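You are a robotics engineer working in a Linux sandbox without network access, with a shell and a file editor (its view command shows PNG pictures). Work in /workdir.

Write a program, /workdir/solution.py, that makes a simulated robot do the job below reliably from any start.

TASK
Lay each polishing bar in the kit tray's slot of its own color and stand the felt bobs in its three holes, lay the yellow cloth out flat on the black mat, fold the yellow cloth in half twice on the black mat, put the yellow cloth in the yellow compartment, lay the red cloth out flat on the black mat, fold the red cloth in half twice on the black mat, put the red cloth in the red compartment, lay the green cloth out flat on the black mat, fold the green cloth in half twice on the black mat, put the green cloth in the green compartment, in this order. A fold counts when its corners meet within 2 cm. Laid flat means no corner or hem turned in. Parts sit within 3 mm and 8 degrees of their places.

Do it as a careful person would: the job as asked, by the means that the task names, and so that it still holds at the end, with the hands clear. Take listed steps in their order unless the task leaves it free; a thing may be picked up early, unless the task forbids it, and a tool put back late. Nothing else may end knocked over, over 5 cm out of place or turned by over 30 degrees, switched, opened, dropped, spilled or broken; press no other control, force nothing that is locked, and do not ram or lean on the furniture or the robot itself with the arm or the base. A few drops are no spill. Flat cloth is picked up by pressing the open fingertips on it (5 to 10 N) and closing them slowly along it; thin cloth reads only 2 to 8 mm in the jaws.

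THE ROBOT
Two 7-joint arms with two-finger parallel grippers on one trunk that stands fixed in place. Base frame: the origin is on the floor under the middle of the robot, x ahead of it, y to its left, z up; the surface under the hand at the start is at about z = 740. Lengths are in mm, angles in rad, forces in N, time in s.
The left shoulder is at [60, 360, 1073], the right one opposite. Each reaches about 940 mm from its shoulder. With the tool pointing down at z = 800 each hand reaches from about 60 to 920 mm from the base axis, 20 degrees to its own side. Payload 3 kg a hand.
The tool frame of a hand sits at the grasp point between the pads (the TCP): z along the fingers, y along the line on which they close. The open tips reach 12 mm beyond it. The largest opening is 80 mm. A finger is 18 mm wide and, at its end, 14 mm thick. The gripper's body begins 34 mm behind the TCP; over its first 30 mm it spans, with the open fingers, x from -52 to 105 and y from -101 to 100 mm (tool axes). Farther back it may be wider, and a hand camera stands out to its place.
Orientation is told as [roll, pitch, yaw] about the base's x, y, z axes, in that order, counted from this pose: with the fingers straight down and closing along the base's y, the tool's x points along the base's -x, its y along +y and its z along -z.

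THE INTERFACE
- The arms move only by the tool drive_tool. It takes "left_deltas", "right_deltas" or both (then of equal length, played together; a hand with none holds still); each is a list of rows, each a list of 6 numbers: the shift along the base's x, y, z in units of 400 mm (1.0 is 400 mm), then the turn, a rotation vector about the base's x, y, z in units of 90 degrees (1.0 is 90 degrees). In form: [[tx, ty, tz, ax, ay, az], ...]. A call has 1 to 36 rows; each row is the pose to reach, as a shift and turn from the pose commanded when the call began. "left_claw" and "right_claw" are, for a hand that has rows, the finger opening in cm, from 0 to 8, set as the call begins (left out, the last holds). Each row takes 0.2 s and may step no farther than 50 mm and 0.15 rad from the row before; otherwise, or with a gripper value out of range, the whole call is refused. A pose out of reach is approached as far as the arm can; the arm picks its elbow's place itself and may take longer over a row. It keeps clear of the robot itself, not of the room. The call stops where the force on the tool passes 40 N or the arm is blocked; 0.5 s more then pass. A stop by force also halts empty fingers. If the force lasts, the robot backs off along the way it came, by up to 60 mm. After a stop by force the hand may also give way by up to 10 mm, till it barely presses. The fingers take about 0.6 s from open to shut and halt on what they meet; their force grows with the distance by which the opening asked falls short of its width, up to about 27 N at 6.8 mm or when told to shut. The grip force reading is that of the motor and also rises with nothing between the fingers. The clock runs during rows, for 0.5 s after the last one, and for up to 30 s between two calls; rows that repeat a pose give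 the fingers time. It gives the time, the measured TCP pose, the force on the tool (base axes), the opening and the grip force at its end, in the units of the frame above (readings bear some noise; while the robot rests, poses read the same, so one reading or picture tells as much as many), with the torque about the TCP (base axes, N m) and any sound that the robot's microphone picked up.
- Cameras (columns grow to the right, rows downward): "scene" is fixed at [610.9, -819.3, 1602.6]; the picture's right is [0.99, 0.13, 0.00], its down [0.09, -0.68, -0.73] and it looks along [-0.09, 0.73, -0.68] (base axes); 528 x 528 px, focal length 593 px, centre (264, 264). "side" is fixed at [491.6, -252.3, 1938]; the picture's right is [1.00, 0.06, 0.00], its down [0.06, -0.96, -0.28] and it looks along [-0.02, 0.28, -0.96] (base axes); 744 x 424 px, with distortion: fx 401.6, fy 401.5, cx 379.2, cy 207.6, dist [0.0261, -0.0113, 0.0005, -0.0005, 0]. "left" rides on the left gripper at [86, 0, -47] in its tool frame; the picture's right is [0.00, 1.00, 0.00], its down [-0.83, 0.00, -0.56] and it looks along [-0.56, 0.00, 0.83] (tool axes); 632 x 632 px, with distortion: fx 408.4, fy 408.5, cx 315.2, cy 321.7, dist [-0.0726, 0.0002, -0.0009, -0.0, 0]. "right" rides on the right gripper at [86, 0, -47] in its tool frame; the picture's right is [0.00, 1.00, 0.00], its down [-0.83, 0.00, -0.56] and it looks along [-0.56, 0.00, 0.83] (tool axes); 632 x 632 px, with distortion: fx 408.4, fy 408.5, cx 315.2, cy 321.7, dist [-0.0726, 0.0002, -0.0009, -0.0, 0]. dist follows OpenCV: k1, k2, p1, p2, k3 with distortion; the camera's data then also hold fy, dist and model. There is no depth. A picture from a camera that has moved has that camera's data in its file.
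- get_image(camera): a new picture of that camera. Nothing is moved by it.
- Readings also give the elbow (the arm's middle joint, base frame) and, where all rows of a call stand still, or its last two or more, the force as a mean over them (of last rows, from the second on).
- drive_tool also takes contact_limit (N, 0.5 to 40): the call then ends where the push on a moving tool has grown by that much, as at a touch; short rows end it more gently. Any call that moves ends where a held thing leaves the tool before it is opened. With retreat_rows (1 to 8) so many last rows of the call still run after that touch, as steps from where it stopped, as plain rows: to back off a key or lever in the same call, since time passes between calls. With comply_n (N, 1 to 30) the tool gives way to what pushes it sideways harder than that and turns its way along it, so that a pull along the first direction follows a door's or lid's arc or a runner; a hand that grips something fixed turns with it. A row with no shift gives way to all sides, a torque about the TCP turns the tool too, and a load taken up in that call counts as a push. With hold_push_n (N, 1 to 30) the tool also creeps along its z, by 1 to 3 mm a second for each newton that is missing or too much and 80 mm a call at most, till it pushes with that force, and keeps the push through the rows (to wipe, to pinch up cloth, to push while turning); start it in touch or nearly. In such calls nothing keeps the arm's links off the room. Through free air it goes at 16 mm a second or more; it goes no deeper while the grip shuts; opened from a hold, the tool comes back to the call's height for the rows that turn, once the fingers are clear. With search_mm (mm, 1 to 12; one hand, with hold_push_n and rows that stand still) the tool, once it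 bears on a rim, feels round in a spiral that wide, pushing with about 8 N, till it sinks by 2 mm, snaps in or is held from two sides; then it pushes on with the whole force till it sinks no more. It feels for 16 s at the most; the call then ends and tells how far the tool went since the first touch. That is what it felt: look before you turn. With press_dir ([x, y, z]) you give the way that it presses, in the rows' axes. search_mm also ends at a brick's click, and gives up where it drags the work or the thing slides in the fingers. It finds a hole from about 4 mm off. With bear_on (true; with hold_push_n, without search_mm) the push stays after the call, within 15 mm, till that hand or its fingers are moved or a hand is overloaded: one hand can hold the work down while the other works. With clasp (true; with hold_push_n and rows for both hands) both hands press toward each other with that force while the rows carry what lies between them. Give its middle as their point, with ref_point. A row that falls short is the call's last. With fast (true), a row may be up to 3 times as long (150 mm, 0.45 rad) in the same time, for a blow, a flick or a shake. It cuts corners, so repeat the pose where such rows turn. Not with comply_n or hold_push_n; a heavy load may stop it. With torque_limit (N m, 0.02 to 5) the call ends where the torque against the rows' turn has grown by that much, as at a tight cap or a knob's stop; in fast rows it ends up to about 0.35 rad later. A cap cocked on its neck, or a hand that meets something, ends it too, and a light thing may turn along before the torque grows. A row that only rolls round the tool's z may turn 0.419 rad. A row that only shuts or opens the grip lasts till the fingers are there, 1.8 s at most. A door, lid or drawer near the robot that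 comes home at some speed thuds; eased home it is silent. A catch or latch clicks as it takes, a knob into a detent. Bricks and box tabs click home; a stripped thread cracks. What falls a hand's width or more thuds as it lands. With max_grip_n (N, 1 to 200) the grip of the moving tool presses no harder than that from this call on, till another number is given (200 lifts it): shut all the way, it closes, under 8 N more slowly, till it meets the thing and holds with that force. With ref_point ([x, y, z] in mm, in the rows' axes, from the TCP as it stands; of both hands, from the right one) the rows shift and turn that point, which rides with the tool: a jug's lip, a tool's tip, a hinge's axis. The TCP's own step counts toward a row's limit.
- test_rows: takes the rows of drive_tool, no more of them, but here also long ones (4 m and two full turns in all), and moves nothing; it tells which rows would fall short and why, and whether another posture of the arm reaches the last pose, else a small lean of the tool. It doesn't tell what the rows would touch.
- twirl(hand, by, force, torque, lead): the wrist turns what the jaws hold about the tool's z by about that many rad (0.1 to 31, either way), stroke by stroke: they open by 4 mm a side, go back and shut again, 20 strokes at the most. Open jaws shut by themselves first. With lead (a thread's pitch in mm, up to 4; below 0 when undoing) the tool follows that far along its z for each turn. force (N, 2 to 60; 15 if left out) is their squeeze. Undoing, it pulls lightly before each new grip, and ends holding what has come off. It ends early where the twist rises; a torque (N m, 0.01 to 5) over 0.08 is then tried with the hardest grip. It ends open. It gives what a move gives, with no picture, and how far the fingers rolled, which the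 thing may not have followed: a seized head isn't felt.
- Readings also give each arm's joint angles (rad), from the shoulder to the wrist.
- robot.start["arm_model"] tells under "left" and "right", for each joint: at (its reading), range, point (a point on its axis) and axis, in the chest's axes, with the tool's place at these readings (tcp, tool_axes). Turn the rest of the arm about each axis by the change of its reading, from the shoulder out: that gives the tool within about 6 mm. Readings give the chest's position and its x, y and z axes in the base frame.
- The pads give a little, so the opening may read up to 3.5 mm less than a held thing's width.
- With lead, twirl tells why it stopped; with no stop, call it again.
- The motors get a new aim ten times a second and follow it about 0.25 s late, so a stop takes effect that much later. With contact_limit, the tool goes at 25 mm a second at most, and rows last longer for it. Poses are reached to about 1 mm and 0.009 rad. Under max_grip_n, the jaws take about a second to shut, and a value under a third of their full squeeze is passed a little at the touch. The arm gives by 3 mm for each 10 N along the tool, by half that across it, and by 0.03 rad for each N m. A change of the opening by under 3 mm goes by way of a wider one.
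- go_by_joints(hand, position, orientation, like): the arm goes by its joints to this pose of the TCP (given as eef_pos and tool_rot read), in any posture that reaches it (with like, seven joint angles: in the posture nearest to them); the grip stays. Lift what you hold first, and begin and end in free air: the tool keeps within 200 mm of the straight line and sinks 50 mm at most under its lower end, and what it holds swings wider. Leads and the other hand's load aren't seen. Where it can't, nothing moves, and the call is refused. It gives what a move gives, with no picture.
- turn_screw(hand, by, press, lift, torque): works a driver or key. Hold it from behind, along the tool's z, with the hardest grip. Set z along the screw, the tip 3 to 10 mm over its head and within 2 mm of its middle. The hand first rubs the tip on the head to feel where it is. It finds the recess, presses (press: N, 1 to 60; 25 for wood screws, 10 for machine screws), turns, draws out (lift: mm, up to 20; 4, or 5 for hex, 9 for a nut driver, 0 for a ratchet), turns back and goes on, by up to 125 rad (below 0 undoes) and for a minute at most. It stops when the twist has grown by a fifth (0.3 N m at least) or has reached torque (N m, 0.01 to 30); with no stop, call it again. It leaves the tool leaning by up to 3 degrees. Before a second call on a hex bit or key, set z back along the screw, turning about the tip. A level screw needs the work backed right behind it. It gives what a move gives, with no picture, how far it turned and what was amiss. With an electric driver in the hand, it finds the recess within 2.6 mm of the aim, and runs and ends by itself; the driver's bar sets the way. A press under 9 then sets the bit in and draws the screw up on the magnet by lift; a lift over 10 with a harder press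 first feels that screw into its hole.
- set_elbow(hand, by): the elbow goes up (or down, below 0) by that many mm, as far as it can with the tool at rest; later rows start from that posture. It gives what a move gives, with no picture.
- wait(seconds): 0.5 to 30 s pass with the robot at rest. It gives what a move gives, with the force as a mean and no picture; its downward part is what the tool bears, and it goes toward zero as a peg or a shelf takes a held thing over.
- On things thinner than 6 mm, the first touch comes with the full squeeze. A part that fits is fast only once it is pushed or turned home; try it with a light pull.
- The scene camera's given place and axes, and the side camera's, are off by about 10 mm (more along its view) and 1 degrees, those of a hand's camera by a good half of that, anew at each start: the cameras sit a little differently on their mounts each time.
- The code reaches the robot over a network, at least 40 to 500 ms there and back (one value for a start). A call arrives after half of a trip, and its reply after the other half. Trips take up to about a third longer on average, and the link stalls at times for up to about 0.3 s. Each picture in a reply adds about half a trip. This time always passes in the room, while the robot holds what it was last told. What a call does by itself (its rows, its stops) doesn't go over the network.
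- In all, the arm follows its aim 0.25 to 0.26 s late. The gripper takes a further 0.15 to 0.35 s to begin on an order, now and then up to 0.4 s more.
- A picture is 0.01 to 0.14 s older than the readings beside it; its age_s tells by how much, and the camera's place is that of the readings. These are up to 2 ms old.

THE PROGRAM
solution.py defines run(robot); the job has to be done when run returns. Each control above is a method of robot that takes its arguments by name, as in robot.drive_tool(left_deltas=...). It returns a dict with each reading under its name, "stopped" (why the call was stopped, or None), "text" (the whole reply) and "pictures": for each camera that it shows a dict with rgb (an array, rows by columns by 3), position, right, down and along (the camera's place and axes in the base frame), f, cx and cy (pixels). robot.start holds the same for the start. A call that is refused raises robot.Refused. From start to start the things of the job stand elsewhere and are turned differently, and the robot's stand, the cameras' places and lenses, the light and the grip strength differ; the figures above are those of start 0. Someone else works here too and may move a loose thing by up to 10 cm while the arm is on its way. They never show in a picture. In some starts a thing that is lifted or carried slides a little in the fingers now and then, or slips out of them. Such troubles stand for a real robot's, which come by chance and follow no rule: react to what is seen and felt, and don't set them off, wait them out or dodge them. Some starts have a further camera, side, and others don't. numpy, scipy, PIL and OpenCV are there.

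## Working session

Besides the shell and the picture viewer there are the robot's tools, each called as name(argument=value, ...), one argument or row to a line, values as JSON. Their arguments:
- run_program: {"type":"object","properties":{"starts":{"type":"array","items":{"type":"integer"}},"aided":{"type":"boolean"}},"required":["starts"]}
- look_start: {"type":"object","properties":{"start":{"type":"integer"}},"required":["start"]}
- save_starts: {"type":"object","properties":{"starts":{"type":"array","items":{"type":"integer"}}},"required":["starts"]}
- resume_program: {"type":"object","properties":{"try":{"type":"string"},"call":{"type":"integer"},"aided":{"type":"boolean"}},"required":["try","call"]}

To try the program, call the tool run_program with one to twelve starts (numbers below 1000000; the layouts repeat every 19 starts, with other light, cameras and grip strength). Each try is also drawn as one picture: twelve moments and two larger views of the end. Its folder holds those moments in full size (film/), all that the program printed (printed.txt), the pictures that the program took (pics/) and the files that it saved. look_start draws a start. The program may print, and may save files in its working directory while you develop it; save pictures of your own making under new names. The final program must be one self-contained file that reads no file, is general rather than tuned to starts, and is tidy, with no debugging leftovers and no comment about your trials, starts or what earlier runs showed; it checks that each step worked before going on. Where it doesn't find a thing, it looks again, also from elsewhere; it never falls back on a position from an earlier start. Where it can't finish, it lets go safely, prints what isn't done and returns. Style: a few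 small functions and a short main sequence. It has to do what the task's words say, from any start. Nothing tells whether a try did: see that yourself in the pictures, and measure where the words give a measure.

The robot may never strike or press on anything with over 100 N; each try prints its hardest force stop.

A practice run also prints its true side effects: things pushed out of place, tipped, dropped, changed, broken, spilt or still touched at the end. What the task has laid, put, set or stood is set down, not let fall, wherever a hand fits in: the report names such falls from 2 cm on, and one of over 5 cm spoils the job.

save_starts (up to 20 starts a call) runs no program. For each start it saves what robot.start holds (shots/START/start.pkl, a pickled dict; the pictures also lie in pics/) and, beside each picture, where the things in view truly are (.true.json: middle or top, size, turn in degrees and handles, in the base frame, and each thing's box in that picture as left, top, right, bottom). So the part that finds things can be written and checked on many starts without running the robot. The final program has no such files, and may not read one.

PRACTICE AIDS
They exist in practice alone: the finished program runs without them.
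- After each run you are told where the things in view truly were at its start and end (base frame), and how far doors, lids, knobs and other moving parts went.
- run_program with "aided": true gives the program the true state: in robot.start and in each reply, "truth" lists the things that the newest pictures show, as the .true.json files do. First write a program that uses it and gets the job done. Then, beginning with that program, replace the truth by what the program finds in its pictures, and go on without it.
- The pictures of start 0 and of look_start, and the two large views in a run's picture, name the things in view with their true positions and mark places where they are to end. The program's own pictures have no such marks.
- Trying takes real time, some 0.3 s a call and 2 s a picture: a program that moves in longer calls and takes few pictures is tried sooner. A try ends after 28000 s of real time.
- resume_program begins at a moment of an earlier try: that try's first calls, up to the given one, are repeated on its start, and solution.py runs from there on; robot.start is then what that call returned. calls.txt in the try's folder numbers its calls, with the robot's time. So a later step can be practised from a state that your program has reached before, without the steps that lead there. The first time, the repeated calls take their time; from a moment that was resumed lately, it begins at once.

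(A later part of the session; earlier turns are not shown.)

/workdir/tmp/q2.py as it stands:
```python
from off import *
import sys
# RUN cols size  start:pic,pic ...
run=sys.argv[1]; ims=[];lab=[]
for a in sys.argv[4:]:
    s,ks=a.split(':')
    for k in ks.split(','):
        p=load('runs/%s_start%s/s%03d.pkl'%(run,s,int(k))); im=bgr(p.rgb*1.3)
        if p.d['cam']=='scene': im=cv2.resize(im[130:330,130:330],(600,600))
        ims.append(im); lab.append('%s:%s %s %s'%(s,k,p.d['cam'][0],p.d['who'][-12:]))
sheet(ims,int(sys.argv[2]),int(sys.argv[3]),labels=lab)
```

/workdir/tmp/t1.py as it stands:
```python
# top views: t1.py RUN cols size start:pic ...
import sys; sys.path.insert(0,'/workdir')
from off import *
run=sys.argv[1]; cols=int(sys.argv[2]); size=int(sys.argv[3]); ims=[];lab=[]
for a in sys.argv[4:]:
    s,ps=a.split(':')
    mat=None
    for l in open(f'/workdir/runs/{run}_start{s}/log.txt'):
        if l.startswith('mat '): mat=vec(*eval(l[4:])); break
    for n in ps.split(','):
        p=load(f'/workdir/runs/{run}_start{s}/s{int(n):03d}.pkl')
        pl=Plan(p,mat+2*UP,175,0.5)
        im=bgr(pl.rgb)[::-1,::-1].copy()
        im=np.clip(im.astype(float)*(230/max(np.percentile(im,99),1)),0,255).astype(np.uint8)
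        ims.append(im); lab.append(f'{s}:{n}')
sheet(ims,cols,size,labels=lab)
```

View /workdir/tmp/m.png

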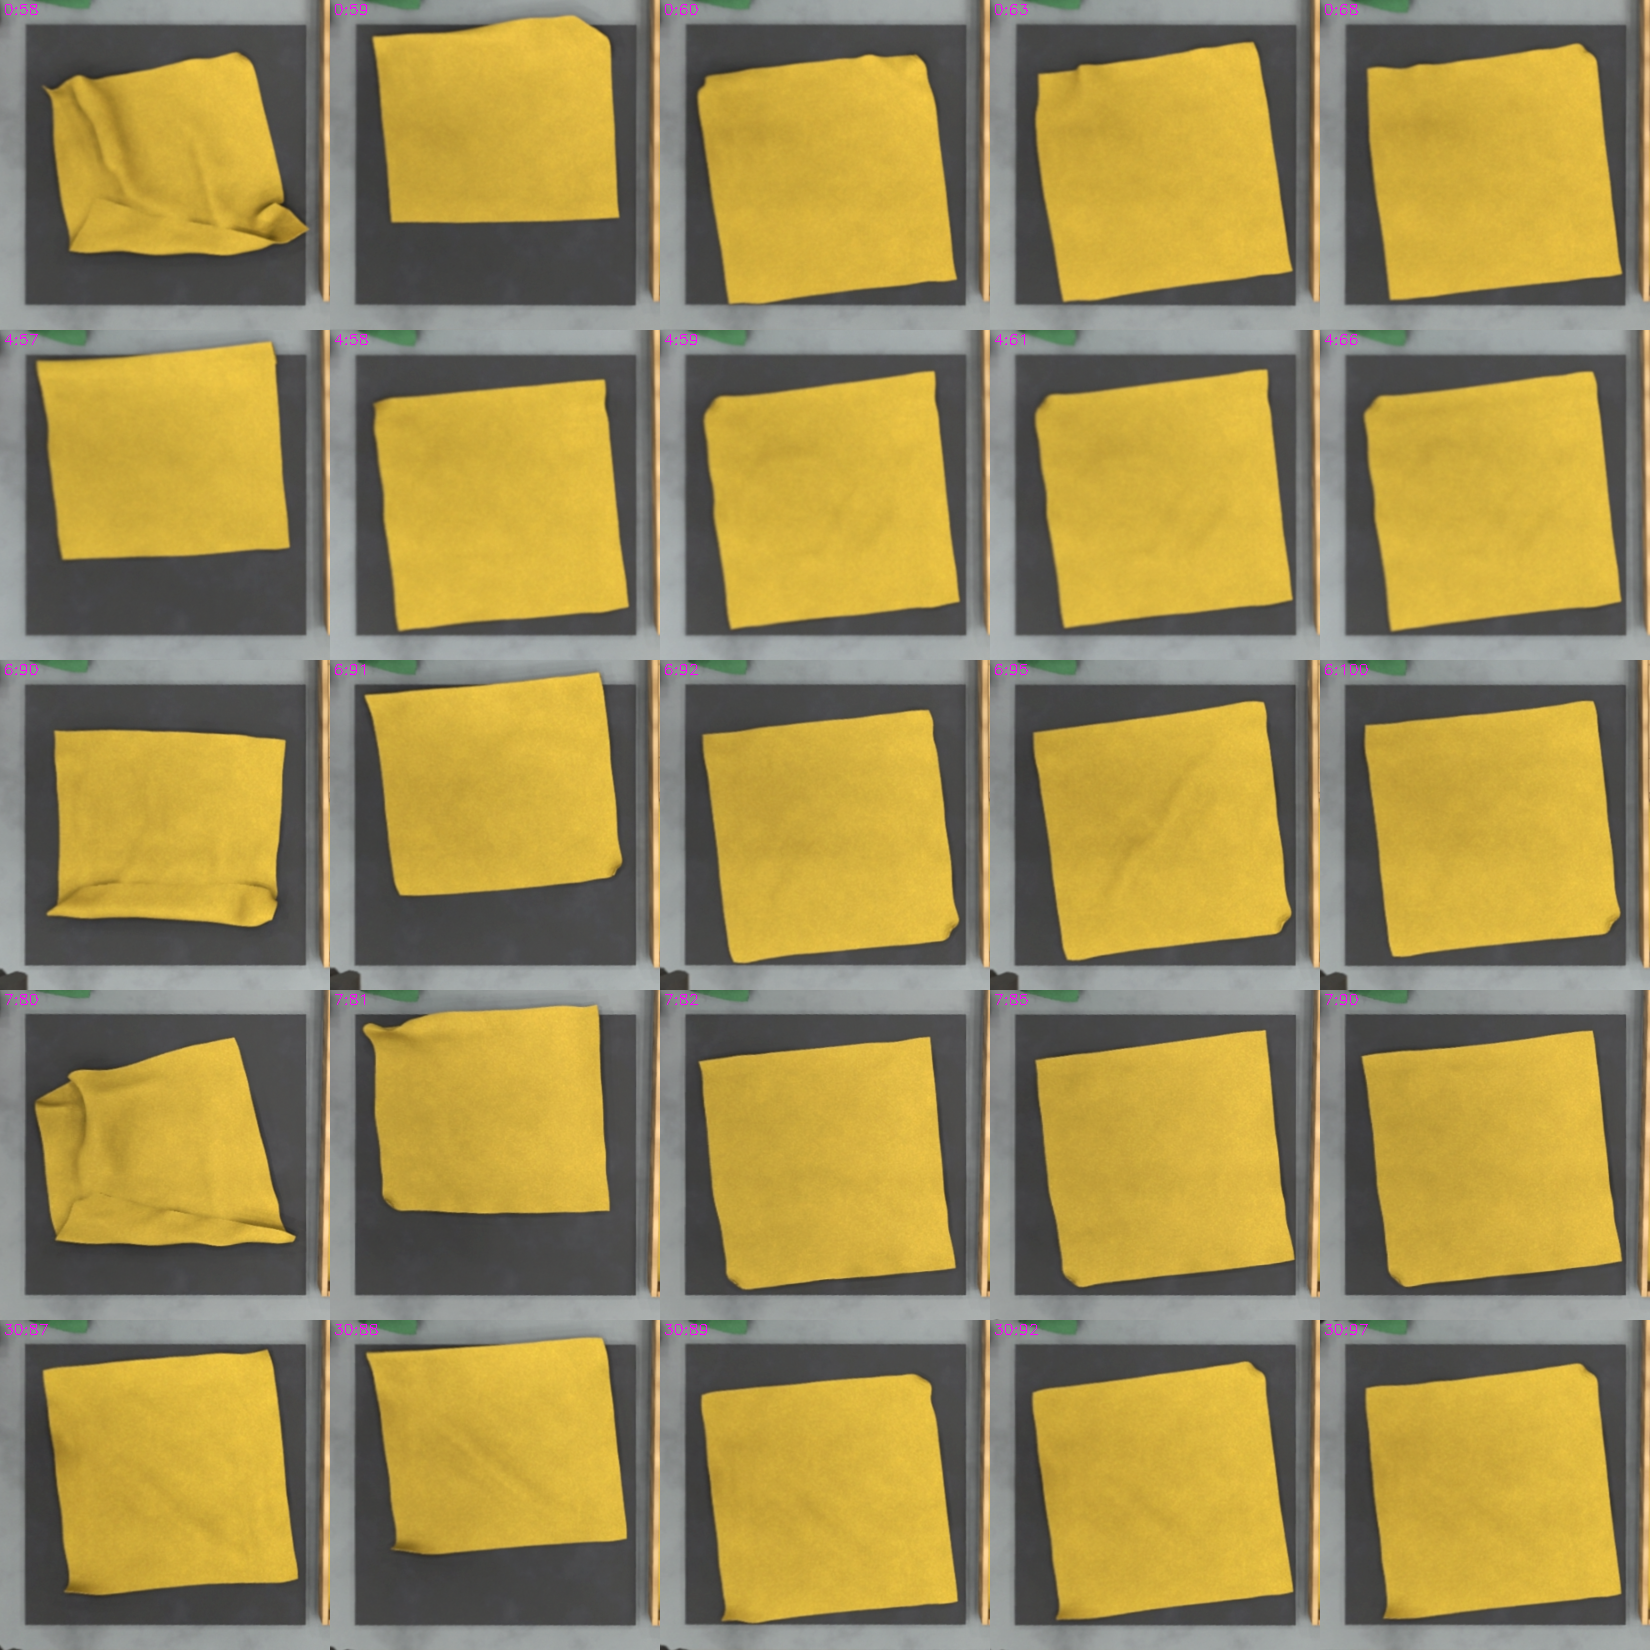

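```bash
cd /workdir && ./py tmp/t1.py 020 6 280 0:96,98 3:70,72 4:92,94 5:67,69 6:73,75 8:67,69 17:62,64 17:97,99 20:74,76 20:110,112 0:82 3:87,101 15:75 20:127 30:67 20:96 && cp tmp/m.png tmp/m1.png && ./py tmp/q2.py 020 5 330 0:97,3:71,4:93,5:68,6:74,8:68,17:63,17:98,20:75,20:111
```

```text
Traceback (most recent call last):
  File "/workdir/tmp/q2.py", line 6, in <module>
    s,ks=a.split(':')
    ^^^^
ValueError: too many values to unpack (expected 2)
```

View /workdir/tmp/m1.png

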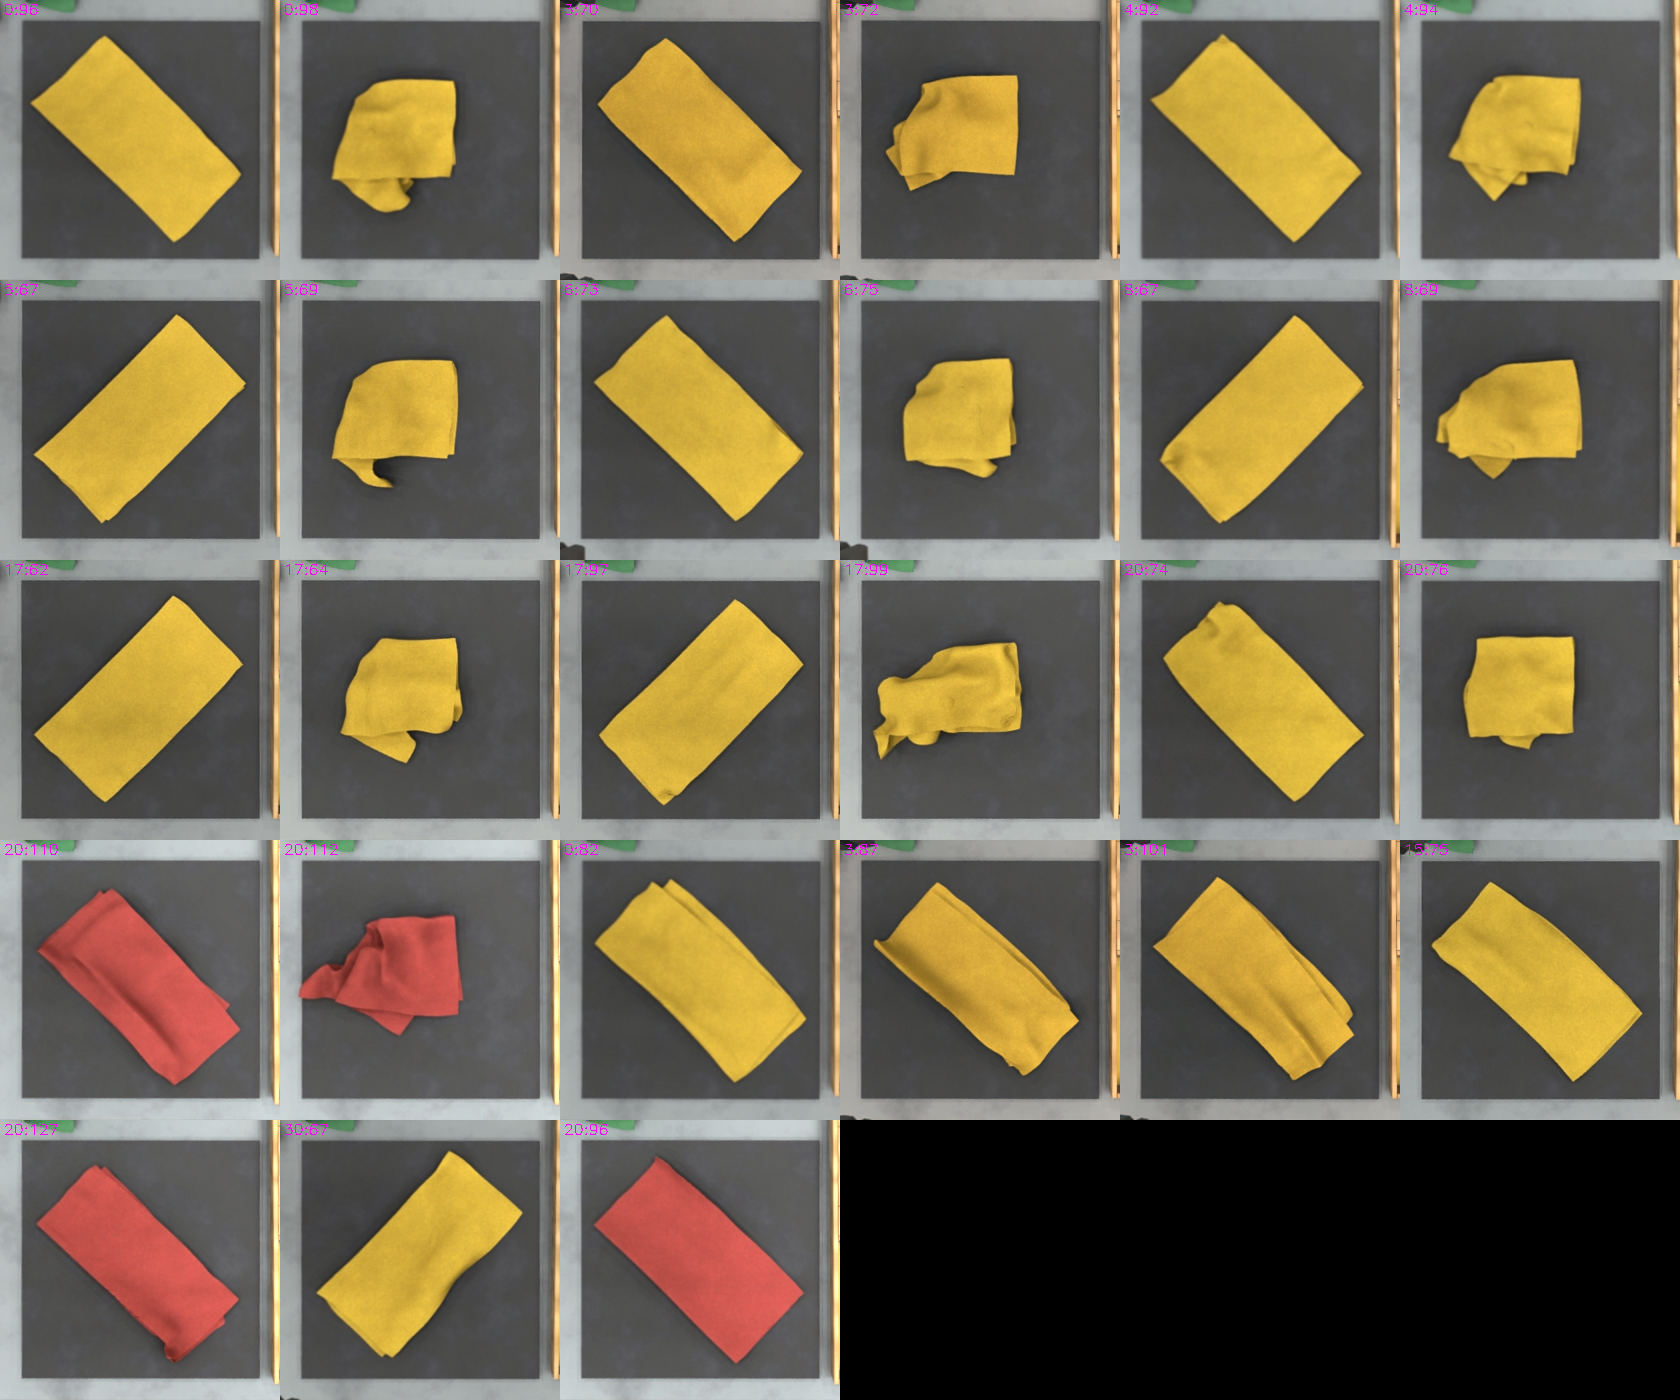

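View /workdir/tmp/m.png

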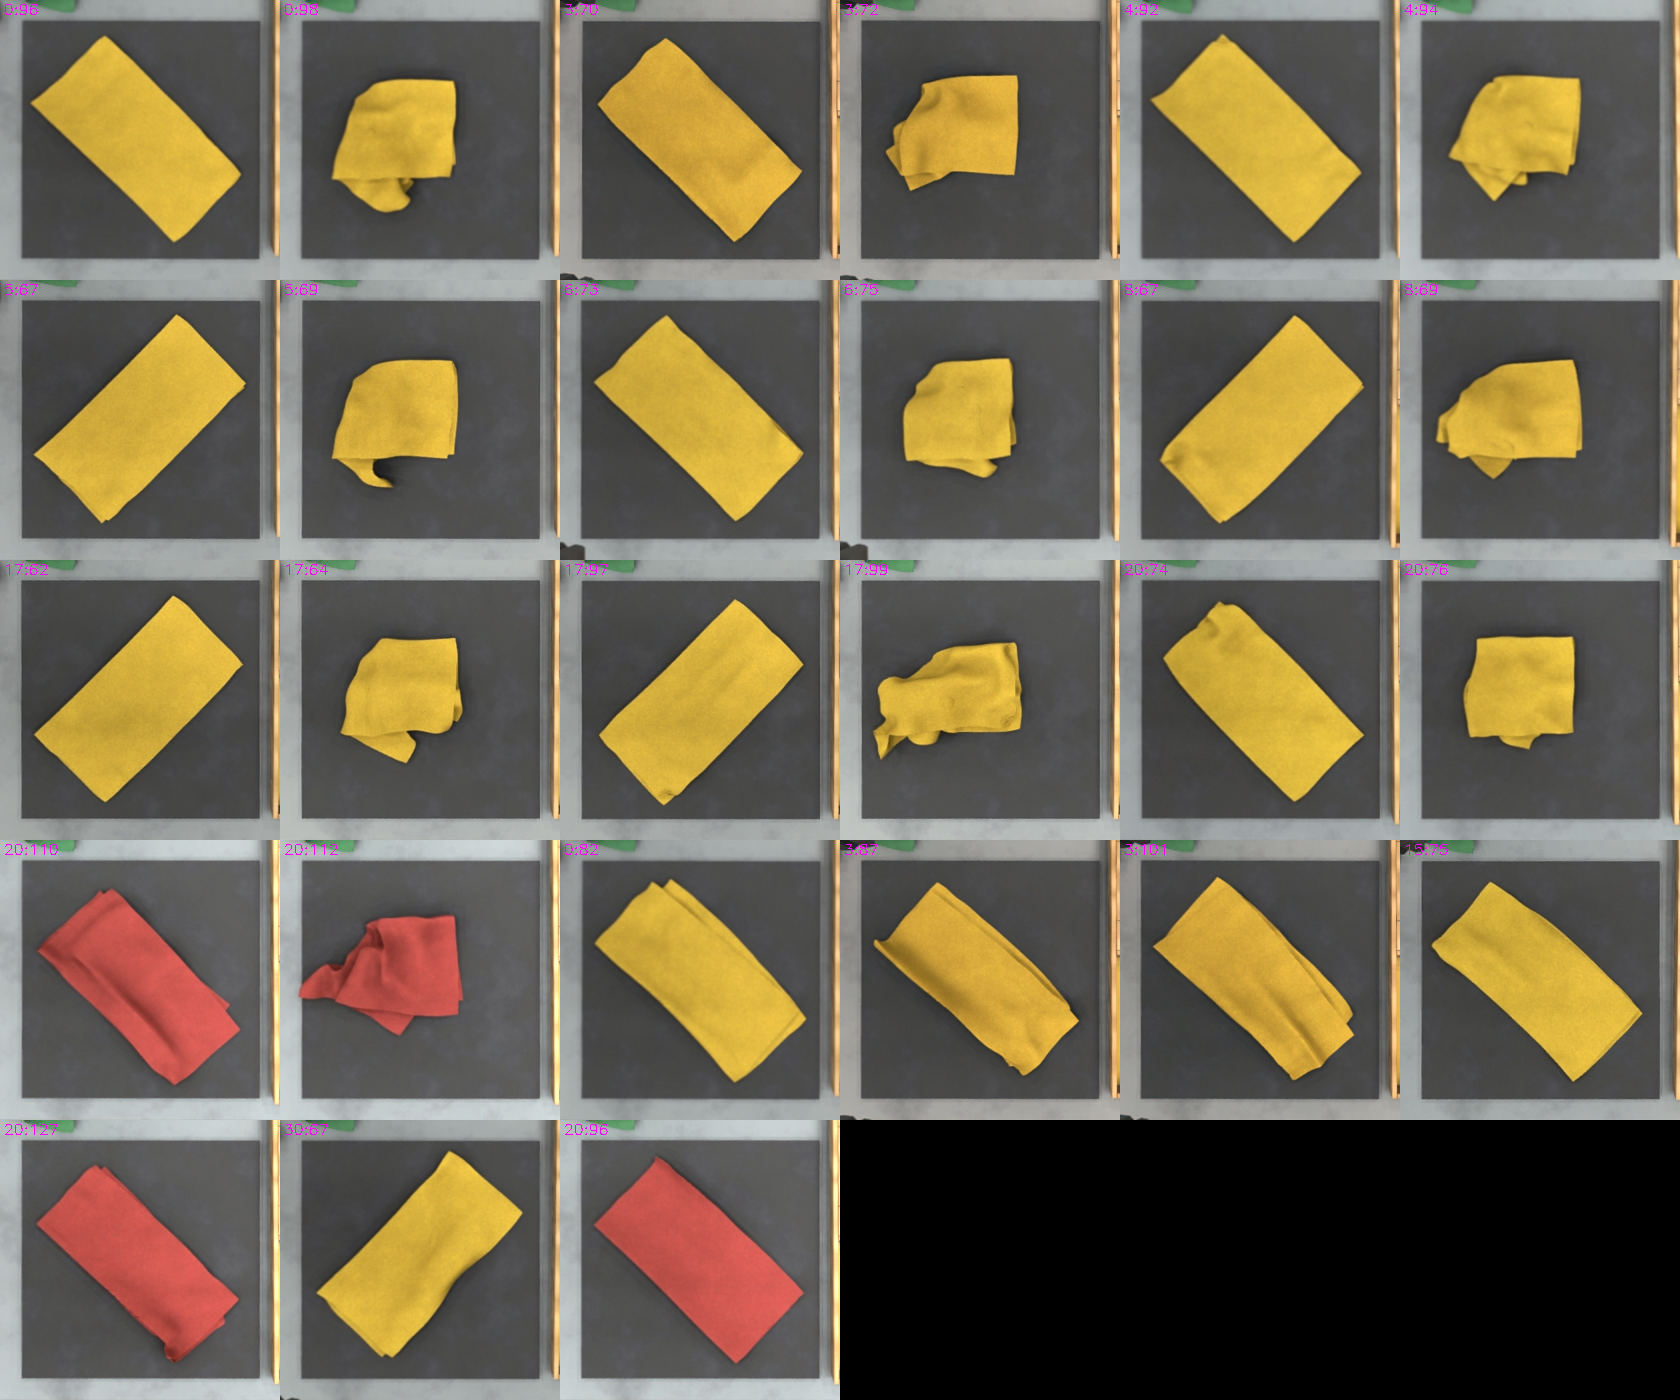

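```bash
cd /workdir && ./py tmp/q2.py 020 5 330 0:97 3:71 4:93 5:68 6:74 8:68 17:63 17:98 20:75 20:111; for s in 0 3 4 5 6 8 17 20; do echo == $s; grep -B9 -A6 "pic .*fold_again/peek" runs/020_start$s/log.txt | grep -E "fold_again/(pinch|lay/hang|lay) |PINCH|pinch/touch/press" | cut -c1-220 | head -8; done
```

```text
== 0
t1009 fold_again/pinch/touch/press n3 l[444.3,166.9,757.5] F[-1,1,0] w48.6 g0 T[-19,5] r[522.3,89.2,758.5] F[-1,-1,1] w47.9 g0 T[0,-2] stopped in row 3 (left hand): the force on the tool passed its limit at 40 N (the rea
t1010 fold_again/pinch/touch/press n3 l[444.8,166.8,758.3] F[2,0,1] w48.2 g0 T[3,6] r[522.5,89.0,758.1] F[0,0,1] w47.9 g0 T[-2,1] stopped in row 3 (left hand): the force on the tool passed its limit at 40 N (the readings
t1011 fold_again/pinch/touch/press n3 l[444.4,166.3,758.3] F[-1,0,0] w48.2 g0 T[-5,-8] r[523.1,89.7,757.7] F[-2,-3,10] w48.2 g1 T[-22,-1] 
t1017 fold_again/pinch n1 l[445.3,166.9,758.4] F[1,-1,2] w2.0 g27 T[5,4] r[523.2,89.7,757.7] F[0,0,7] w2.4 g10 T[-11,-1] 
PINCH 48.00 [('l', 2.0, 2.0), ('r', 2.4, 2.4)]
t1023 fold_again/lay/hang n14 l[414.9,194.5,914.6] F[0,0,0] w2.0 g27 r[413.8,84.5,915.5] F[-1,0,-1] w2.0 g10 
t1027 fold_again/lay n15 l[541.3,193.0,762.1] F[-1,0,0] w1.8 g27 r[541.1,86.3,762.2] F[0,0,1] w2.0 g10 
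== 3
t623 fold_again/pinch/touch/press n3 l[442.3,164.6,757.5] F[0,1,1] w48.1 g0 T[-5,0] r[519.8,90.5,758.7] F[-1,0,0] w47.8 g0 T[1,2] stopped in row 3 (left hand): the force on the tool passed its limit at 40 N (the readings
t624 fold_again/pinch n1 l[442.4,163.9,757.7] F[0,2,6] w2.0 g16 T[-3,3] r[520.0,90.7,758.3] F[0,0,0] w18.4 g0 T[-1,1] stopped in row 1 (left hand): the force on the tool passed its limit at 40 N (the readings are from 
t630 fold_again/pinch n1 l[441.0,164.1,757.4] F[-2,2,8] w2.0 g16 T[7,16] r[520.1,91.0,758.0] F[0,0,4] w2.4 g20 T[-2,3] 
PINCH 48.00 [('l', 2.0, 2.0), ('r', 2.4, 2.4)]
t636 fold_again/lay/hang n14 l[416.2,192.5,913.6] F[0,0,0] w2.0 g17 r[414.6,84.5,915.2] F[0,-1,0] w2.4 g20 
t640 fold_again/lay n15 l[541.4,193.5,763.4] F[0,0,2] w2.1 g16 r[541.3,87.4,760.7] F[0,0,1] w2.4 g20 
== 4
t964 fold_again/pinch n1 l[446.4,167.9,757.9] F[2,0,0] w1.6 g10 T[-4,1] r[522.7,92.8,759.4] F[0,0,3] w2.2 g5 T[-3,-2] stopped in row 1 (left hand): the force on the tool passed its limit at 40 N (the readings are from 
t966 fold_again/pinch n1 l[446.3,167.9,757.9] F[0,0,3] w1.6 g10 T[-6,0] r[522.6,93.0,759.5] F[0,-1,0] w2.2 g6 T[0,1] stopped in row 1 (left hand): the force on the tool passed its limit at 40 N (the readings are from 
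t968 fold_again/pinch n1 l[446.3,167.9,757.8] F[-1,1,7] w1.6 g10 T[-2,10] r[522.6,93.5,759.7] F[0,0,0] w2.2 g6 T[4,5] stopped in row 1 (left hand): the force on the tool passed its limit at 40 N (the readings are from 
PINCH 48.00 [('l', 1.6, 1.6), ('r', 2.2, 2.2)]
t974 fold_again/lay/hang n14 l[414.4,192.4,915.6] F[0,0,0] w1.6 g10 r[414.5,86.6,914.4] F[0,0,0] w2.2 g6 
t979 fold_again/lay n15 l[541.2,192.3,761.8] F[-1,0,2] w1.6 g10 r[541.9,88.9,761.3] F[0,1,0] w2.2 g6 
== 5
t510 fold_again/pinch/touch/press n3 l[513.3,166.2,757.8] F[0,0,6] w47.9 g0 T[-2,4] r[438.9,90.9,759.2] F[-1,-3,9] w48.0 g0 T[1,9] 
t515 fold_again/pinch n1 l[512.8,165.9,757.8] F[-2,1,8] w2.0 g8 T[8,4] r[439.9,90.8,759.1] F[1,-2,7] w2.3 g5 T[-4,3] 
PINCH 48.00 [('l', 2.0, 2.0), ('r', 2.3, 2.3)]
t520 fold_again/lay/hang n14 l[415.1,191.6,916.8] F[0,0,0] w2.0 g9 r[415.1,87.9,915.4] F[1,0,0] w2.3 g5 
t524 fold_again/lay n15 l[541.4,192.3,760.8] F[0,0,0] w2.0 g8 r[540.8,87.7,761.1] F[-1,0,0] w2.3 g5 
== 6
t608 fold_again/pinch/touch/press n3 l[445.7,163.3,757.7] F[-2,2,8] w47.7 g0 T[13,14] r[521.6,89.2,758.6] F[0,0,1] w47.9 g0 T[-1,5] stopped in row 3 (left hand): the force on the tool passed its limit at 40 N (the readin
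t609 fold_again/pinch/touch/press n3 l[446.3,163.3,757.7] F[-2,1,6] w47.7 g0 T[11,11] r[521.6,89.2,758.6] F[0,0,1] w47.9 g0 T[-4,4] stopped in row 3 (left hand): the force on the tool passed its limit at 40 N (the readin
t611 fold_again/pinch/touch/press n3 l[446.1,163.4,759.1] F[1,-1,1] w47.7 g0 T[0,6] r[522.0,89.1,758.3] F[0,0,2] w47.9 g0 T[-4,-3] stopped in row 3 (left hand): the force on the tool passed its limit at 40 N (the reading
t613 fold_again/pinch n1 l[447.0,163.1,757.6] F[-1,2,8] w1.8 g24 T[-2,3] r[522.4,89.2,758.2] F[0,0,1] w8.4 g0 T[1,-4] stopped in row 1 (left hand): the force on the tool passed its limit at 40 N (the readings are from 
t615 fold_again/pinch n1 l[447.0,163.1,758.2] F[0,0,0] w1.8 g24 T[3,4] r[522.5,89.6,758.0] F[-1,-2,7] w2.0 g15 T[-3,4] 
PINCH 48.00 [('l', 1.8, 1.8), ('r', 2.0, 2.0)]
t622 fold_again/lay/hang n14 l[414.4,191.7,915.1] F[0,0,-1] w1.8 g24 r[414.5,87.6,915.3] F[0,0,-1] w2.0 g15 
t626 fold_again/lay n15 l[541.3,194.6,760.4] F[0,-1,0] w1.8 g24 r[540.7,87.5,759.0] F[0,0,0] w2.3 g15 
== 8
t636 fold_again/pinch/touch/press n3 l[514.3,166.8,757.6] F[-2,0,6] w48.4 g1 T[7,3] r[436.7,88.2,758.0] F[-1,-2,8] w47.7 g0 T[3,7] 
t641 fold_again/pinch n1 l[514.3,166.8,757.6] F[2,0,7] w1.6 g23 T[6,6] r[437.0,88.0,758.2] F[0,-1,3] w2.5 g6 T[4,6] 
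PINCH 48.00 [('l', 1.6, 1.6), ('r', 2.5, 2.5)]
t648 fold_again/lay/hang n14 l[416.1,195.6,914.5] F[0,-2,-1] w1.6 g23 r[415.8,84.9,913.3] F[1,2,1] w2.4 g6 
t652 fold_again/lay n15 l[540.8,194.3,760.9] F[1,0,0] w1.6 g23 r[541.5,85.8,760.5] F[1,0,2] w2.5 g6 
== 17
t498 fold_again/pinch/touch/press n3 l[566.0,219.6,757.4] F[-1,2,8] w48.8 g0 T[6,4] r[489.1,143.9,758.7] F[-1,-3,7] w48.1 g0 T[2,7] 
t504 fold_again/pinch n1 l[566.3,219.0,757.5] F[0,0,8] w3.3 g3 T[-3,3] r[490.8,143.2,758.8] F[2,-2,9] w2.2 g8 T[7,3] 
PINCH 48.00 [('l', 3.3, 1.9), ('r', 2.2, 2.1)]
t510 fold_again/lay/hang n14 l[466.9,241.3,913.0] F[1,0,0] w1.9 g21 r[464.4,135.4,916.8] F[0,0,0] w2.1 g8 
t514 fold_again/lay n15 l[592.8,243.3,762.7] F[0,0,0] w1.9 g21 r[591.4,136.9,760.5] F[-1,0,0] w2.1 g8 
t1012 fold_again/pinch/touch/press n3 l[560.9,218.1,757.7] F[-2,0,9] w48.2 g0 T[9,2] r[485.8,141.1,758.3] F[-2,-2,8] w47.9 g0 T[5,5] 
t1018 fold_again/pinch n1 l[560.9,218.4,757.7] F[-3,0,5] w1.8 g21 T[4,3] r[486.3,141.9,758.4] F[1,1,6] w2.2 g8 T[0,4] 
PINCH 48.00 [('l', 1.8, 1.8), ('r', 2.2, 2.0)]
== 20
t730 fold_again/pinch n1 l[441.4,162.9,757.8] F[0,0,1] w2.1 g36 T[2,-4] stopped in row 1 (left hand): the force on the tool passed its limit at 40 N (the readings are from 
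t732 fold_again/pinch n1 l[441.2,162.7,758.8] F[-1,0,3] w2.1 g36 T[-2,5] stopped in row 1 (left hand): the force on the tool passed its limit at 40 N (the readings are from 
PINCH 54.00 [('l', 2.1, 2.1)]
t741 fold_again/lay/hang n14 l[417.9,196.1,913.6] F[0,0,0] w2.1 g36 r[415.0,83.9,918.0] F[1,0,0] w2.2 g16 
t745 fold_again/lay n15 l[540.6,197.9,765.2] F[0,1,6] w2.2 g36 r[541.1,84.7,760.2] F[-1,0,1] w2.2 g17 
t1363 fold_again/pinch/touch/press n3 l[436.6,165.3,757.5] F[1,1,2] w53.9 g0 T[-10,1] 
t1369 fold_again/pinch n1 l[437.6,165.2,758.8] F[2,1,6] w8.7 g14 T[-12,-2] 
PINCH 54.00 [('l', 8.7, 3.4)]
```

View /workdir/tmp/m.png

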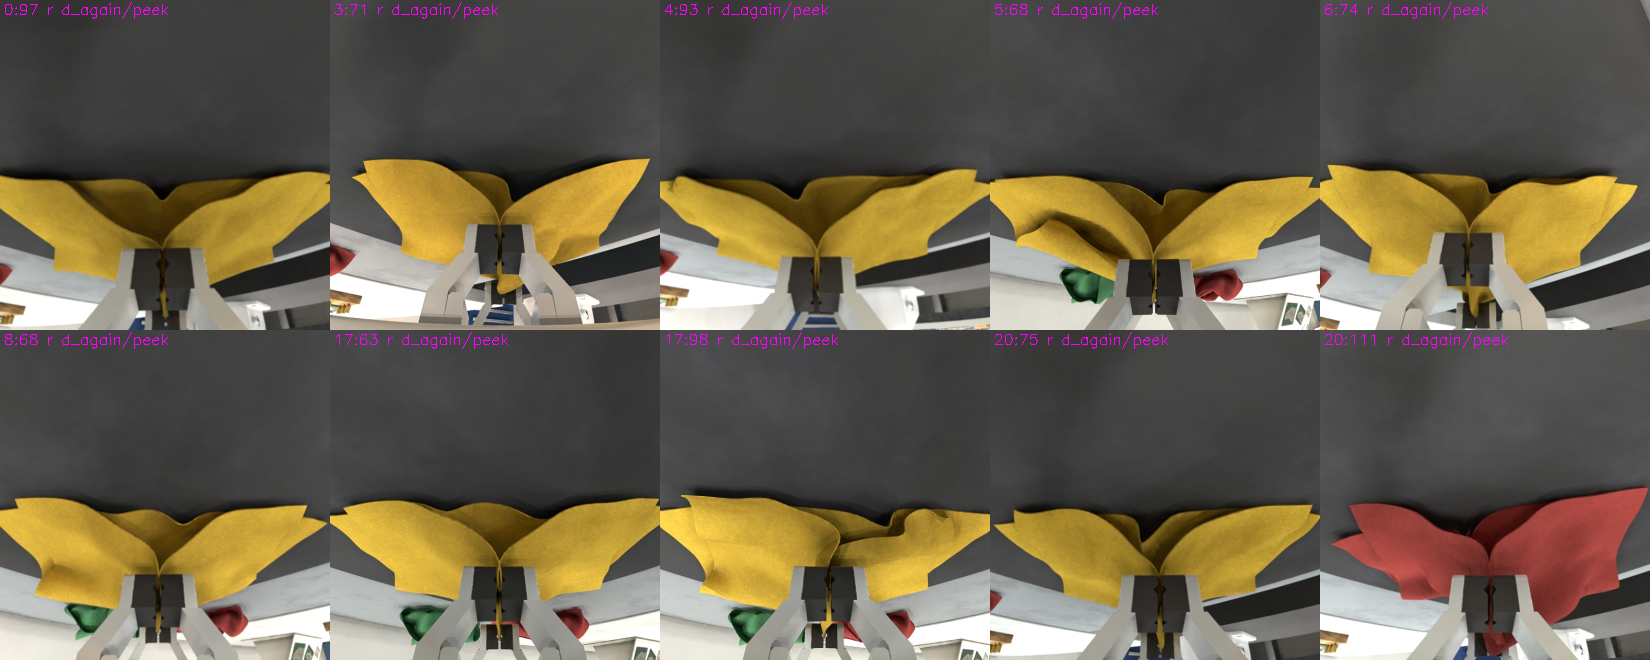

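```bash
cd /workdir && ls exp runs old | tr '\n' ' ' | cut -c1-1500; echo; wc -l exp/*.py; for f in exp/e3.py exp/e4.py exp/e5.py exp/e6.py; do echo "#### $f"; cut -c1-230 $f | head -60; done
```

```text
exp: e1.py e10.py e11.py e2.py e3.py e4.py e5.py e6.py e7.py e8.py e9.py  old: d_hang.py d_spread_013.py d_spread_014.py d_spread_016.py d_spread_018.py v19  runs: 002_start1 003_start0 004_start0 005_start0 005_start1 005_start2 005_start3 006_start0 006_start1 006_start2 006_start3 006_start4 006_start5 006_start6 006_start7 006_start8 007_start0 007_start1 007_start2 007_start3 007_start4 007_start5 008_start1 009_start0 009_start1 009_start10 009_start11 009_start13 009_start14 009_start15 009_start16 009_start17 009_start18 009_start2 009_start9 010_start19 010_start20 010_start21 010_start22 010_start23 010_start24 010_start30 010_start33 010_start34 010_start35 010_start36 010_start37 011_start0 011_start1 011_start10 011_start11 011_start2 011_start3 011_start4 011_start5 011_start6 011_start7 011_start8 011_start9 012_start0 012_start1 012_start2 012_start3 013_start38 013_start39 013_start40 013_start41 013_start42 013_start43 013_start44 013_start45 013_start46 013_start47 013_start48 013_start49 014_start0 014_start1 014_start10 014_start11 014_start2 014_start3 014_start4 014_start5 014_start6 014_start7 014_start8 014_start9 015_start0 015_start1 016_start0 016_start1 016_start10 016_start15 016_start2 016_start3 016_start4 016_start5 016_start6 016_start7 016_start8 016_start9 017_start0 017_start10 017_start11 017_start15 017_start17 017_start2 017_start3 017_start4 017_start5 017_start6 017_start8 017_start9 018_start0 018_start10 018_start11 018_start15 018_

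   21 exp/e1.py
   96 exp/e10.py
   27 exp/e11.py
   83 exp/e2.py
   98 exp/e3.py
   15 exp/e4.py
   79 exp/e5.py
  165 exp/e6.py
   20 exp/e7.py
   96 exp/e8.py
  100 exp/e9.py
  800 total
#### exp/e3.py
def top_view(rig,mat,colour,hand='right'):
    take_over(rig,hand)
    travel(rig,hand,*rig.viewpoint(hand,mat,400,tool(0,.45)),jaws=80,rest=1)
    c=find_cloth(rig.look(hand),colour,mat+2*UP)
    if c: log('CLOTH area %.2f'%(c.area/CLOTH**2),box_round(c.edge),[(round(f),a[:2].round().tolist(),b[:2].round().tolist()) for f,a,b in c.hems()])
    return c
def open_up(rig,mat,colour,cloth):
    mid=cloth.middle
    hold=cloth.foothold('left',np.linspace(-1.9,0.8,8),lambda p:np.linalg.norm(p-mid,axis=1))
    for k in range(4):
        log('hold',*hold)
        take_over(rig,'left')
        if not pinch(rig,{'left':hold},mat[2]): let_go(rig,['left']); return False
        trail(rig,mat)
        travel(rig,'right',*rig.viewpoint('right',mat,400,outward('right',-.5,.3)),jaws=80,rest=1)
        cloth=find_cloth(rig.look('right'),colour,mat+5*UP); held=at(rig.tcp('left'),cloth.middle[2])
        tip=max(cloth.edge,key=lambda p:norm(p-held)); log('TRAIL',norm(tip-held),'area %.2f'%(cloth.area/CLOTH**2))
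        if norm(tip-held)>270 or k==3: break
        rig.go('left',at(rig.tcp('left'),mat[2]+30)); let_go(rig,['left'])
        hold=cloth.foothold('left',np.linspace(-2.4,0.4,8),lambda p:np.linalg.norm(p-held,axis=1))
    axis=unit(tip-held)
    def merit(p):
        d=np.linalg.norm(p-held,axis=1); return np.abs(np.cross(p-held,axis)[:,2])-2*np.maximum(190-d,0)
    p,_=cloth.foothold('right',[bearing(-axis)],merit)
    p,yaw=cloth.foothold('right',[bearing(held-p)],lambda q:merit(q)-.2*np.linalg.norm(q-p,axis=1))
    log('side',p,yaw,norm(p-held))
    if not pinch(rig,{'right':(p,yaw)},mat[2]): let_go(rig,HANDS); return False
    lay(rig,mat,max(norm(rig.tcp('left')-rig.tcp('right'))+5,190)); let_go(rig,HANDS); return True
def is_flat(c):
    h=c.hems(); return len(h)==4 and h[-1][0]<22 and c.area>.94*CLOTH**2
def spread(rig,mat,colour,w):
    near=at(mat+vec(90,200,0),mat[2]+10)
    cloth=survey(rig,'left',near,lambda p:find_cloth(p,colour,near),'cloth')
    for k in range(5):
        hems=[h for h in cloth.hems() if h[0]<55 and abs(unit(h[1]-h[2])[1])>.6]
        if hems and k:
            holds=corner_holds(cloth,hems[0][1:])
            if pinch(rig,holds,mat[2]):
                lay(rig,mat,CLOTH-2*INSET_ALONG)
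                if w%2: rig.move({h:[(rig.tcp(h)+vec(25,0,0),None)] for h in HANDS},jaws=PINCH,step=6)
            let_go(rig,HANDS)
        else: open_up(rig,mat,colour,cloth)
        cloth=top_view(rig,mat,colour)
        if is_flat(cloth): log('FLAT',k); return cloth
    raise Trouble('not flat')
def fold1(rig,mat,colour,cloth,w):
    across=(28,20,12,5)[w//3%4]; log('across',across)
    hems=sorted(cloth.hems(),key=lambda h:h[1][0]+h[2][0])
    holds=corner_holds(cloth,hems[0][1:],across)
    far=(hems[-1][1]+hems[-1][2])/2; nearm=(hems[0][1]+hems[0][2])/2; u=unit(far-nearm); L=norm(far-nearm)
    if not pinch(rig,holds,mat[2]): log('MISSED'); let_go(rig,HANDS); return False
    D=L-2*across-20
    rig.move({h:[(at(p+u*D*a,mat[2]+z),None) for a,z in((.25,75),(.55,95),(.85,55),(1,24))] for h,(p,_) in holds.items()},step=15,ease=True)
    for h in HANDS: rig.look(h)
    rig.stay(HANDS,jaws=PINCH)
    for h in HANDS: rig.look(h)
    if w%2: rig.move({h:[(rig.tcp(h)+40*u+10*UP,None)] for h in HANDS},step=12)
    let_go(rig,HANDS); return True
def fold2(rig,mat,colour,cloth,w):
    mid,L,W,yaw=box_round(cloth.edge); u=-heading(wrap(yaw,PI,PI/2))
#### exp/e4.py
def run(robot):
    robot=Spy(robot); rig=Rig(robot); w=which(robot)
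    try:
        rig.move({hand: [(at(rig.tcp(hand), 1060), None), rest_pose(hand)] for hand in HANDS}, jaws=40)
        turn=(0,-PI/2,-PI/4,PI/2)[w%4]
        for tilt in (0,.15,.3):
            for span in (200,130,110,95,80):
                goal={h:(vec(480,130,860)+SIDE[h]*span/2*heading(PI/2+turn),outward(h,turn,-tilt)) for h in HANDS}
                st=rig.follow({h:[goal[h]] for h in HANDS},rest=1)
                log('NEAR turn %.2f tilt %.2f span %d'%(turn,tilt,span),'got %.0f'%norm(rig.tcp('left')-rig.tcp('right')),[round(norm(rig.tcp(h)-goal[h][0]),1) for h in HANDS],st)
                if span==110 and tilt==.15: rig.look('left'); robot.get_image(camera='scene')
        rig.move({h:[(vec(480,130+SIDE[h]*200,900),outward(h))] for h in HANDS})
        rig.move({'left':[(vec(480,330,900),outward('left',0,.6-PI/2))],'right':[(vec(480,80,1000),outward('right'))]}); rig.look('left')
        rig.go('right',vec(480,80,1000),tool(0)); rig.look('left')
    except Exception: log(traceback.format_exc())
#### exp/e5.py
def top_view(rig,mat,colour,hand='right'):
    take_over(rig,hand); return view_mat(rig,hand,mat,colour)
def is_flat(c):
    h=c.hems(); return len(h)==4 and h[-1][0]<32 and c.area>.90*CLOTH**2
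def drop(rig,mat):
    held=[h for h in HANDS if rig.width(h)<15]
    if held:
        rig.follow({h:[(at(mat,rig.tcp(h)[2])+vec(0,SIDE[h]*110,0),outward(h)),(mat+vec(0,SIDE[h]*110,60),None)] if h in held else [rest_pose(h)] for h in HANDS}); let_go(rig,held)
def spread(rig,mat,colour,w):
    near=at(mat+vec(90,200,0),mat[2]+10)
    cloth=survey(rig,'left',near,lambda p:find_cloth(p,colour,near),'cloth')
    for k in range(5):
        try:
            hems=[h for h in cloth.hems() if h[0]<35 and abs(unit(h[1]-h[2])[1])>.6]
            if hems and k and cloth.area>.6*CLOTH**2:
                right,left=sorted(hems[0][1:],key=lambda e:e[1])
                fw=np.sign((left+right)[0]/2-cloth.middle[0])
                if not pinch(rig,{'left':corner_hold(cloth,'left',left,right),'right':corner_hold(cloth,'right',right,left)},mat[2]): raise Trouble('missed')
                let_go(rig,HANDS,(25,40)[w//2%2]*lay(rig,mat+vec(fw*80,0,0),0,fw,CLOTH-2*INSET_ALONG,202))
            else: open_up(rig,mat,colour,cloth,w%2)
        except Trouble as e: log('TROUBLE',e); drop(rig,mat)
        cloth=top_view(rig,mat,colour)
        if is_flat(cloth): log('FLAT',k); return cloth
    if cloth.area>.8*CLOTH**2: return cloth
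    raise Trouble('not flat')
def fold1(rig,mat,colour,cloth,w):
    mid,L,W,yaw=box_round(cloth.edge); yaw=wrap(yaw,PI/2); v=heading(yaw+PI/2)
    hems=[h for h in cloth.hems() if abs(unit(h[1]-h[2])@v)<.5]
    if len(hems)==2:
        r,l=sorted([(h[1]+h[2])/2 for h in hems],key=lambda p:p[1]); mid=(l+r)/2; yaw=bearing(l-r)-PI/2; v=heading(yaw+PI/2)
    sec=(cloth.edge[np.abs((cloth.edge-mid)@heading(yaw))<25]-mid)@v; lo,hi=np.median(sec[sec<0]),np.median(sec[sec>0])
    mid=mid+v*(lo+hi)/2
    if not pinch(rig,pair(mid,yaw,hi-lo-26),mat[2]): raise Trouble('missed fold1')
    y=-1.3
    let_go(rig,HANDS,25*lay(rig,mat-35*heading(y),y,-1,224,105,.15))
def restore(rig,mat):
    rig.follow({h:[(at(rig.tcp(h),mat[2]+17),None)] for h in HANDS},step=15)
    rig.stay(HANDS,3,hold_push_n=3); rig.stay(HANDS,jaws=OPEN[0],hold_push_n=3)
    rig.follow({h:[(rig.tcp(h)+60*UP,None)] for h in HANDS},step=25)
OPEN=[40]
def rolled(holds,yaw,a): return {h:(p,spin(a*heading(yaw+PI/2))@ax) for h,(p,ax) in holds.items()}
def tests(rig,mat,colour,cloth,w):
    mid,L,W,yaw=box_round(cloth.edge); u=heading(yaw)
    force=(6,10,16)[w%3]; OPEN[0]=op=(40,70)[w//3%2]; slow=w//6%2
    def T(name,holds,**k):
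        pinch(rig,holds,mat[2],**k); log('TEST',name,k,[rig.width(h) for h in HANDS]); restore(rig,mat)
    T('mid',pair(mid,yaw,W-26,.15),opening=op,force=force,slow=slow)
    T('mid edge',pair(mid,yaw,W-6,.15),opening=op,force=force,slow=not slow)
    OPEN[0]=40
    for s,roll in((-1,0),(1,.07)):
        across=(0,10)[w//3%2]
        T('scoop %d roll %.2f'%(across,roll),rolled(pair(mid+s*u*(L/2-across),yaw,W-26,.15),yaw,s*roll),force=force,slow=slow)
def fold2(rig,mat,colour,cloth,w):
    mid,L,W,yaw=box_round(cloth.edge)
    pinch(rig,pair(mid,yaw,W-26,.15),mat[2],force=(6,10,16)[w%3],opening=50); log('TEST fold2',[rig.width(h) for h in HANDS])
    let_go(rig,HANDS,25*lay(rig,mat-vec(35,0,0),0,-1,99,105,.15))
def stow(rig,mat,colour,cloth,w):
    mid,L,W,yaw=box_round(cloth.edge); yaw=wrap(yaw,PI/2); u=heading(yaw); back=((cloth.edge-mid)@u).min()
    across=(0,10)[w//3%2]
    if w%2:
#### exp/e6.py
V={}
def touch(rig,holds,surface,opening):
    rig.move({h:[(at(rig.tcp(h),max(rig.tcp(h)[2],surface+70)),None),(at(p,surface+70),a),(at(p,surface+24),a)] for h,(p,a) in holds.items()},jaws=opening,rest=1)
    rig.follow({h:[(at(p,surface+17),a)] for h,(p,a) in holds.items()},step=5,rest=1)
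    rig.follow({h:[(at(p,surface+13.5+8*np.hypot(*a[:2,2])),a)] for h,(p,a) in holds.items()},step=1.5)
def close(rig,hands,opening,style,force=6):
    rig.stay(hands,3,hold_push_n=force)
    if style==1:
        for k in (.75,.5,.25): rig.stay(hands,jaws=opening*k,hold_push_n=force)
    if style==2:
        rig.stay(hands,jaws=0,hold_push_n=force,max_grip_n=4); rig.stay(hands,jaws=0,max_grip_n=200)
    elif rig.stay(hands,jaws=0,hold_push_n=force): rig.stay(hands,jaws=0)
def pinch(rig,holds,surface,opening=PINCH,force=6,tag='',lift=35):
    left=dict(holds)
    for k in range(3):
        touch(rig,left,surface,opening+6*k); style=(V['style']+k)%3
        close(rig,left,opening+6*k,style,force)
        log('PINCH',tag,'style',style,'try',k,'open',opening+6*k,[(h[0],rig.width(h)) for h in left])
        left={h:v for h,v in left.items() if rig.width(h)<1.1}
        if not left: break
        rig.follow({h:[(rig.tcp(h)+12*UP,None)] for h in left},step=15)
    rig.follow({h:[(rig.tcp(h)+lift*UP,None)] for h in holds},step=15)
    for h in holds: rig.look(h)
    return all(rig.width(h)>1.0 for h in holds)
def lay2(rig,end,yaw,forward,span,depth,axes=None,lean=0):
    ahead=forward*heading(yaw)
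    def st(back,up):
        P=pair(end-back*ahead+up*UP,yaw,span,lean)
        return P if axes is None else {h:(P[h][0],axes[h]) for h in P}
    S=[st(depth+20,depth+70),st(depth,depth),st(25,50),st(-5,29),st(0,18)]
    rig.move({h:[(at(rig.tcp(h),max(rig.tcp(h)[2],end[2]+.8*depth)),None),S[0][h]] for h in HANDS},step=35,ease=True,rest=2)
    rig.move({h:[s[h] for s in S[1:]] for h in HANDS},step=20,ease=True)
    return ahead
def unpinch(rig,hands,surface,opening,drag):
    rig.follow({h:[(at(rig.tcp(h),surface+14),None)] for h in hands},step=2)
    rig.stay(hands,3,hold_push_n=5); rig.stay(hands,jaws=opening,hold_push_n=5)
    for h in hands: rig.look(h)
    if norm(drag)>1: rig.follow({h:[(rig.tcp(h)+drag,None)] for h in hands},step=6,hold_push_n=4)
    rig.follow({h:[(rig.tcp(h)+10*UP,None),(rig.tcp(h)+80*UP,None)] for h in hands},step=25)
def top_view(rig,mat,colour,hand='right'):
    take_over(rig,hand); return view_mat(rig,hand,mat,colour)
def drop(rig,mat):
    held=[h for h in HANDS if rig.width(h)<15]
    if held:
        rig.follow({h:[(at(mat,rig.tcp(h)[2])+vec(0,SIDE[h]*110,0),outward(h)),(mat+vec(0,SIDE[h]*110,60),None)] if h in held else [rest_pose(h)] for h in HANDS}); let_go(rig,held)
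def mirrored(rig,holder,apex,length):
    m=vec(1,SIDE[holder],1); f=OTHER[holder]; slack=np.clip(.7*length,150,200)
    rig.move({f:[(apex+m*vec(0,-90,-220),outward(f,0,-.8)),(apex+m*vec(0,-20,-110),outward(f))],
              holder:[(apex+m*vec(0,slack-120,-80),None),(apex+m*vec(0,slack-20,-150),outward(holder,0,-.7))]},ease=True)
    rig.stay([holder],jaws=70)
    rig.move({f:[(apex,outward(f))],holder:[watching(holder,apex,.45)]},ease=True)
def open_up(rig,mat,colour,cloth):
    point,yaw=cloth.foothold("left",np.linspace(-1.2,.9,8),lambda p:np.linalg.norm(p-cloth.middle,axis=1))
    take_over(rig,"left")
    if not pinch(rig,{"left":(point,tool(yaw))},mat[2]-(3 if max(abs((point-mat)[:2]))>150 else 0),tag='heap'): raise Trouble("missed the cloth")
    apex=mat+vec(-10,-30,HANG_HEIGHT)
    rig.move({"left":[(at(point,mat[2]+340),None),(apex,outward("left"))],"right":[watching("right",apex,.45)]},ease=True)
    holder='left'
    for k in range(5):
        length=catch(rig,holder,colour); log('LEN',k,length)
```

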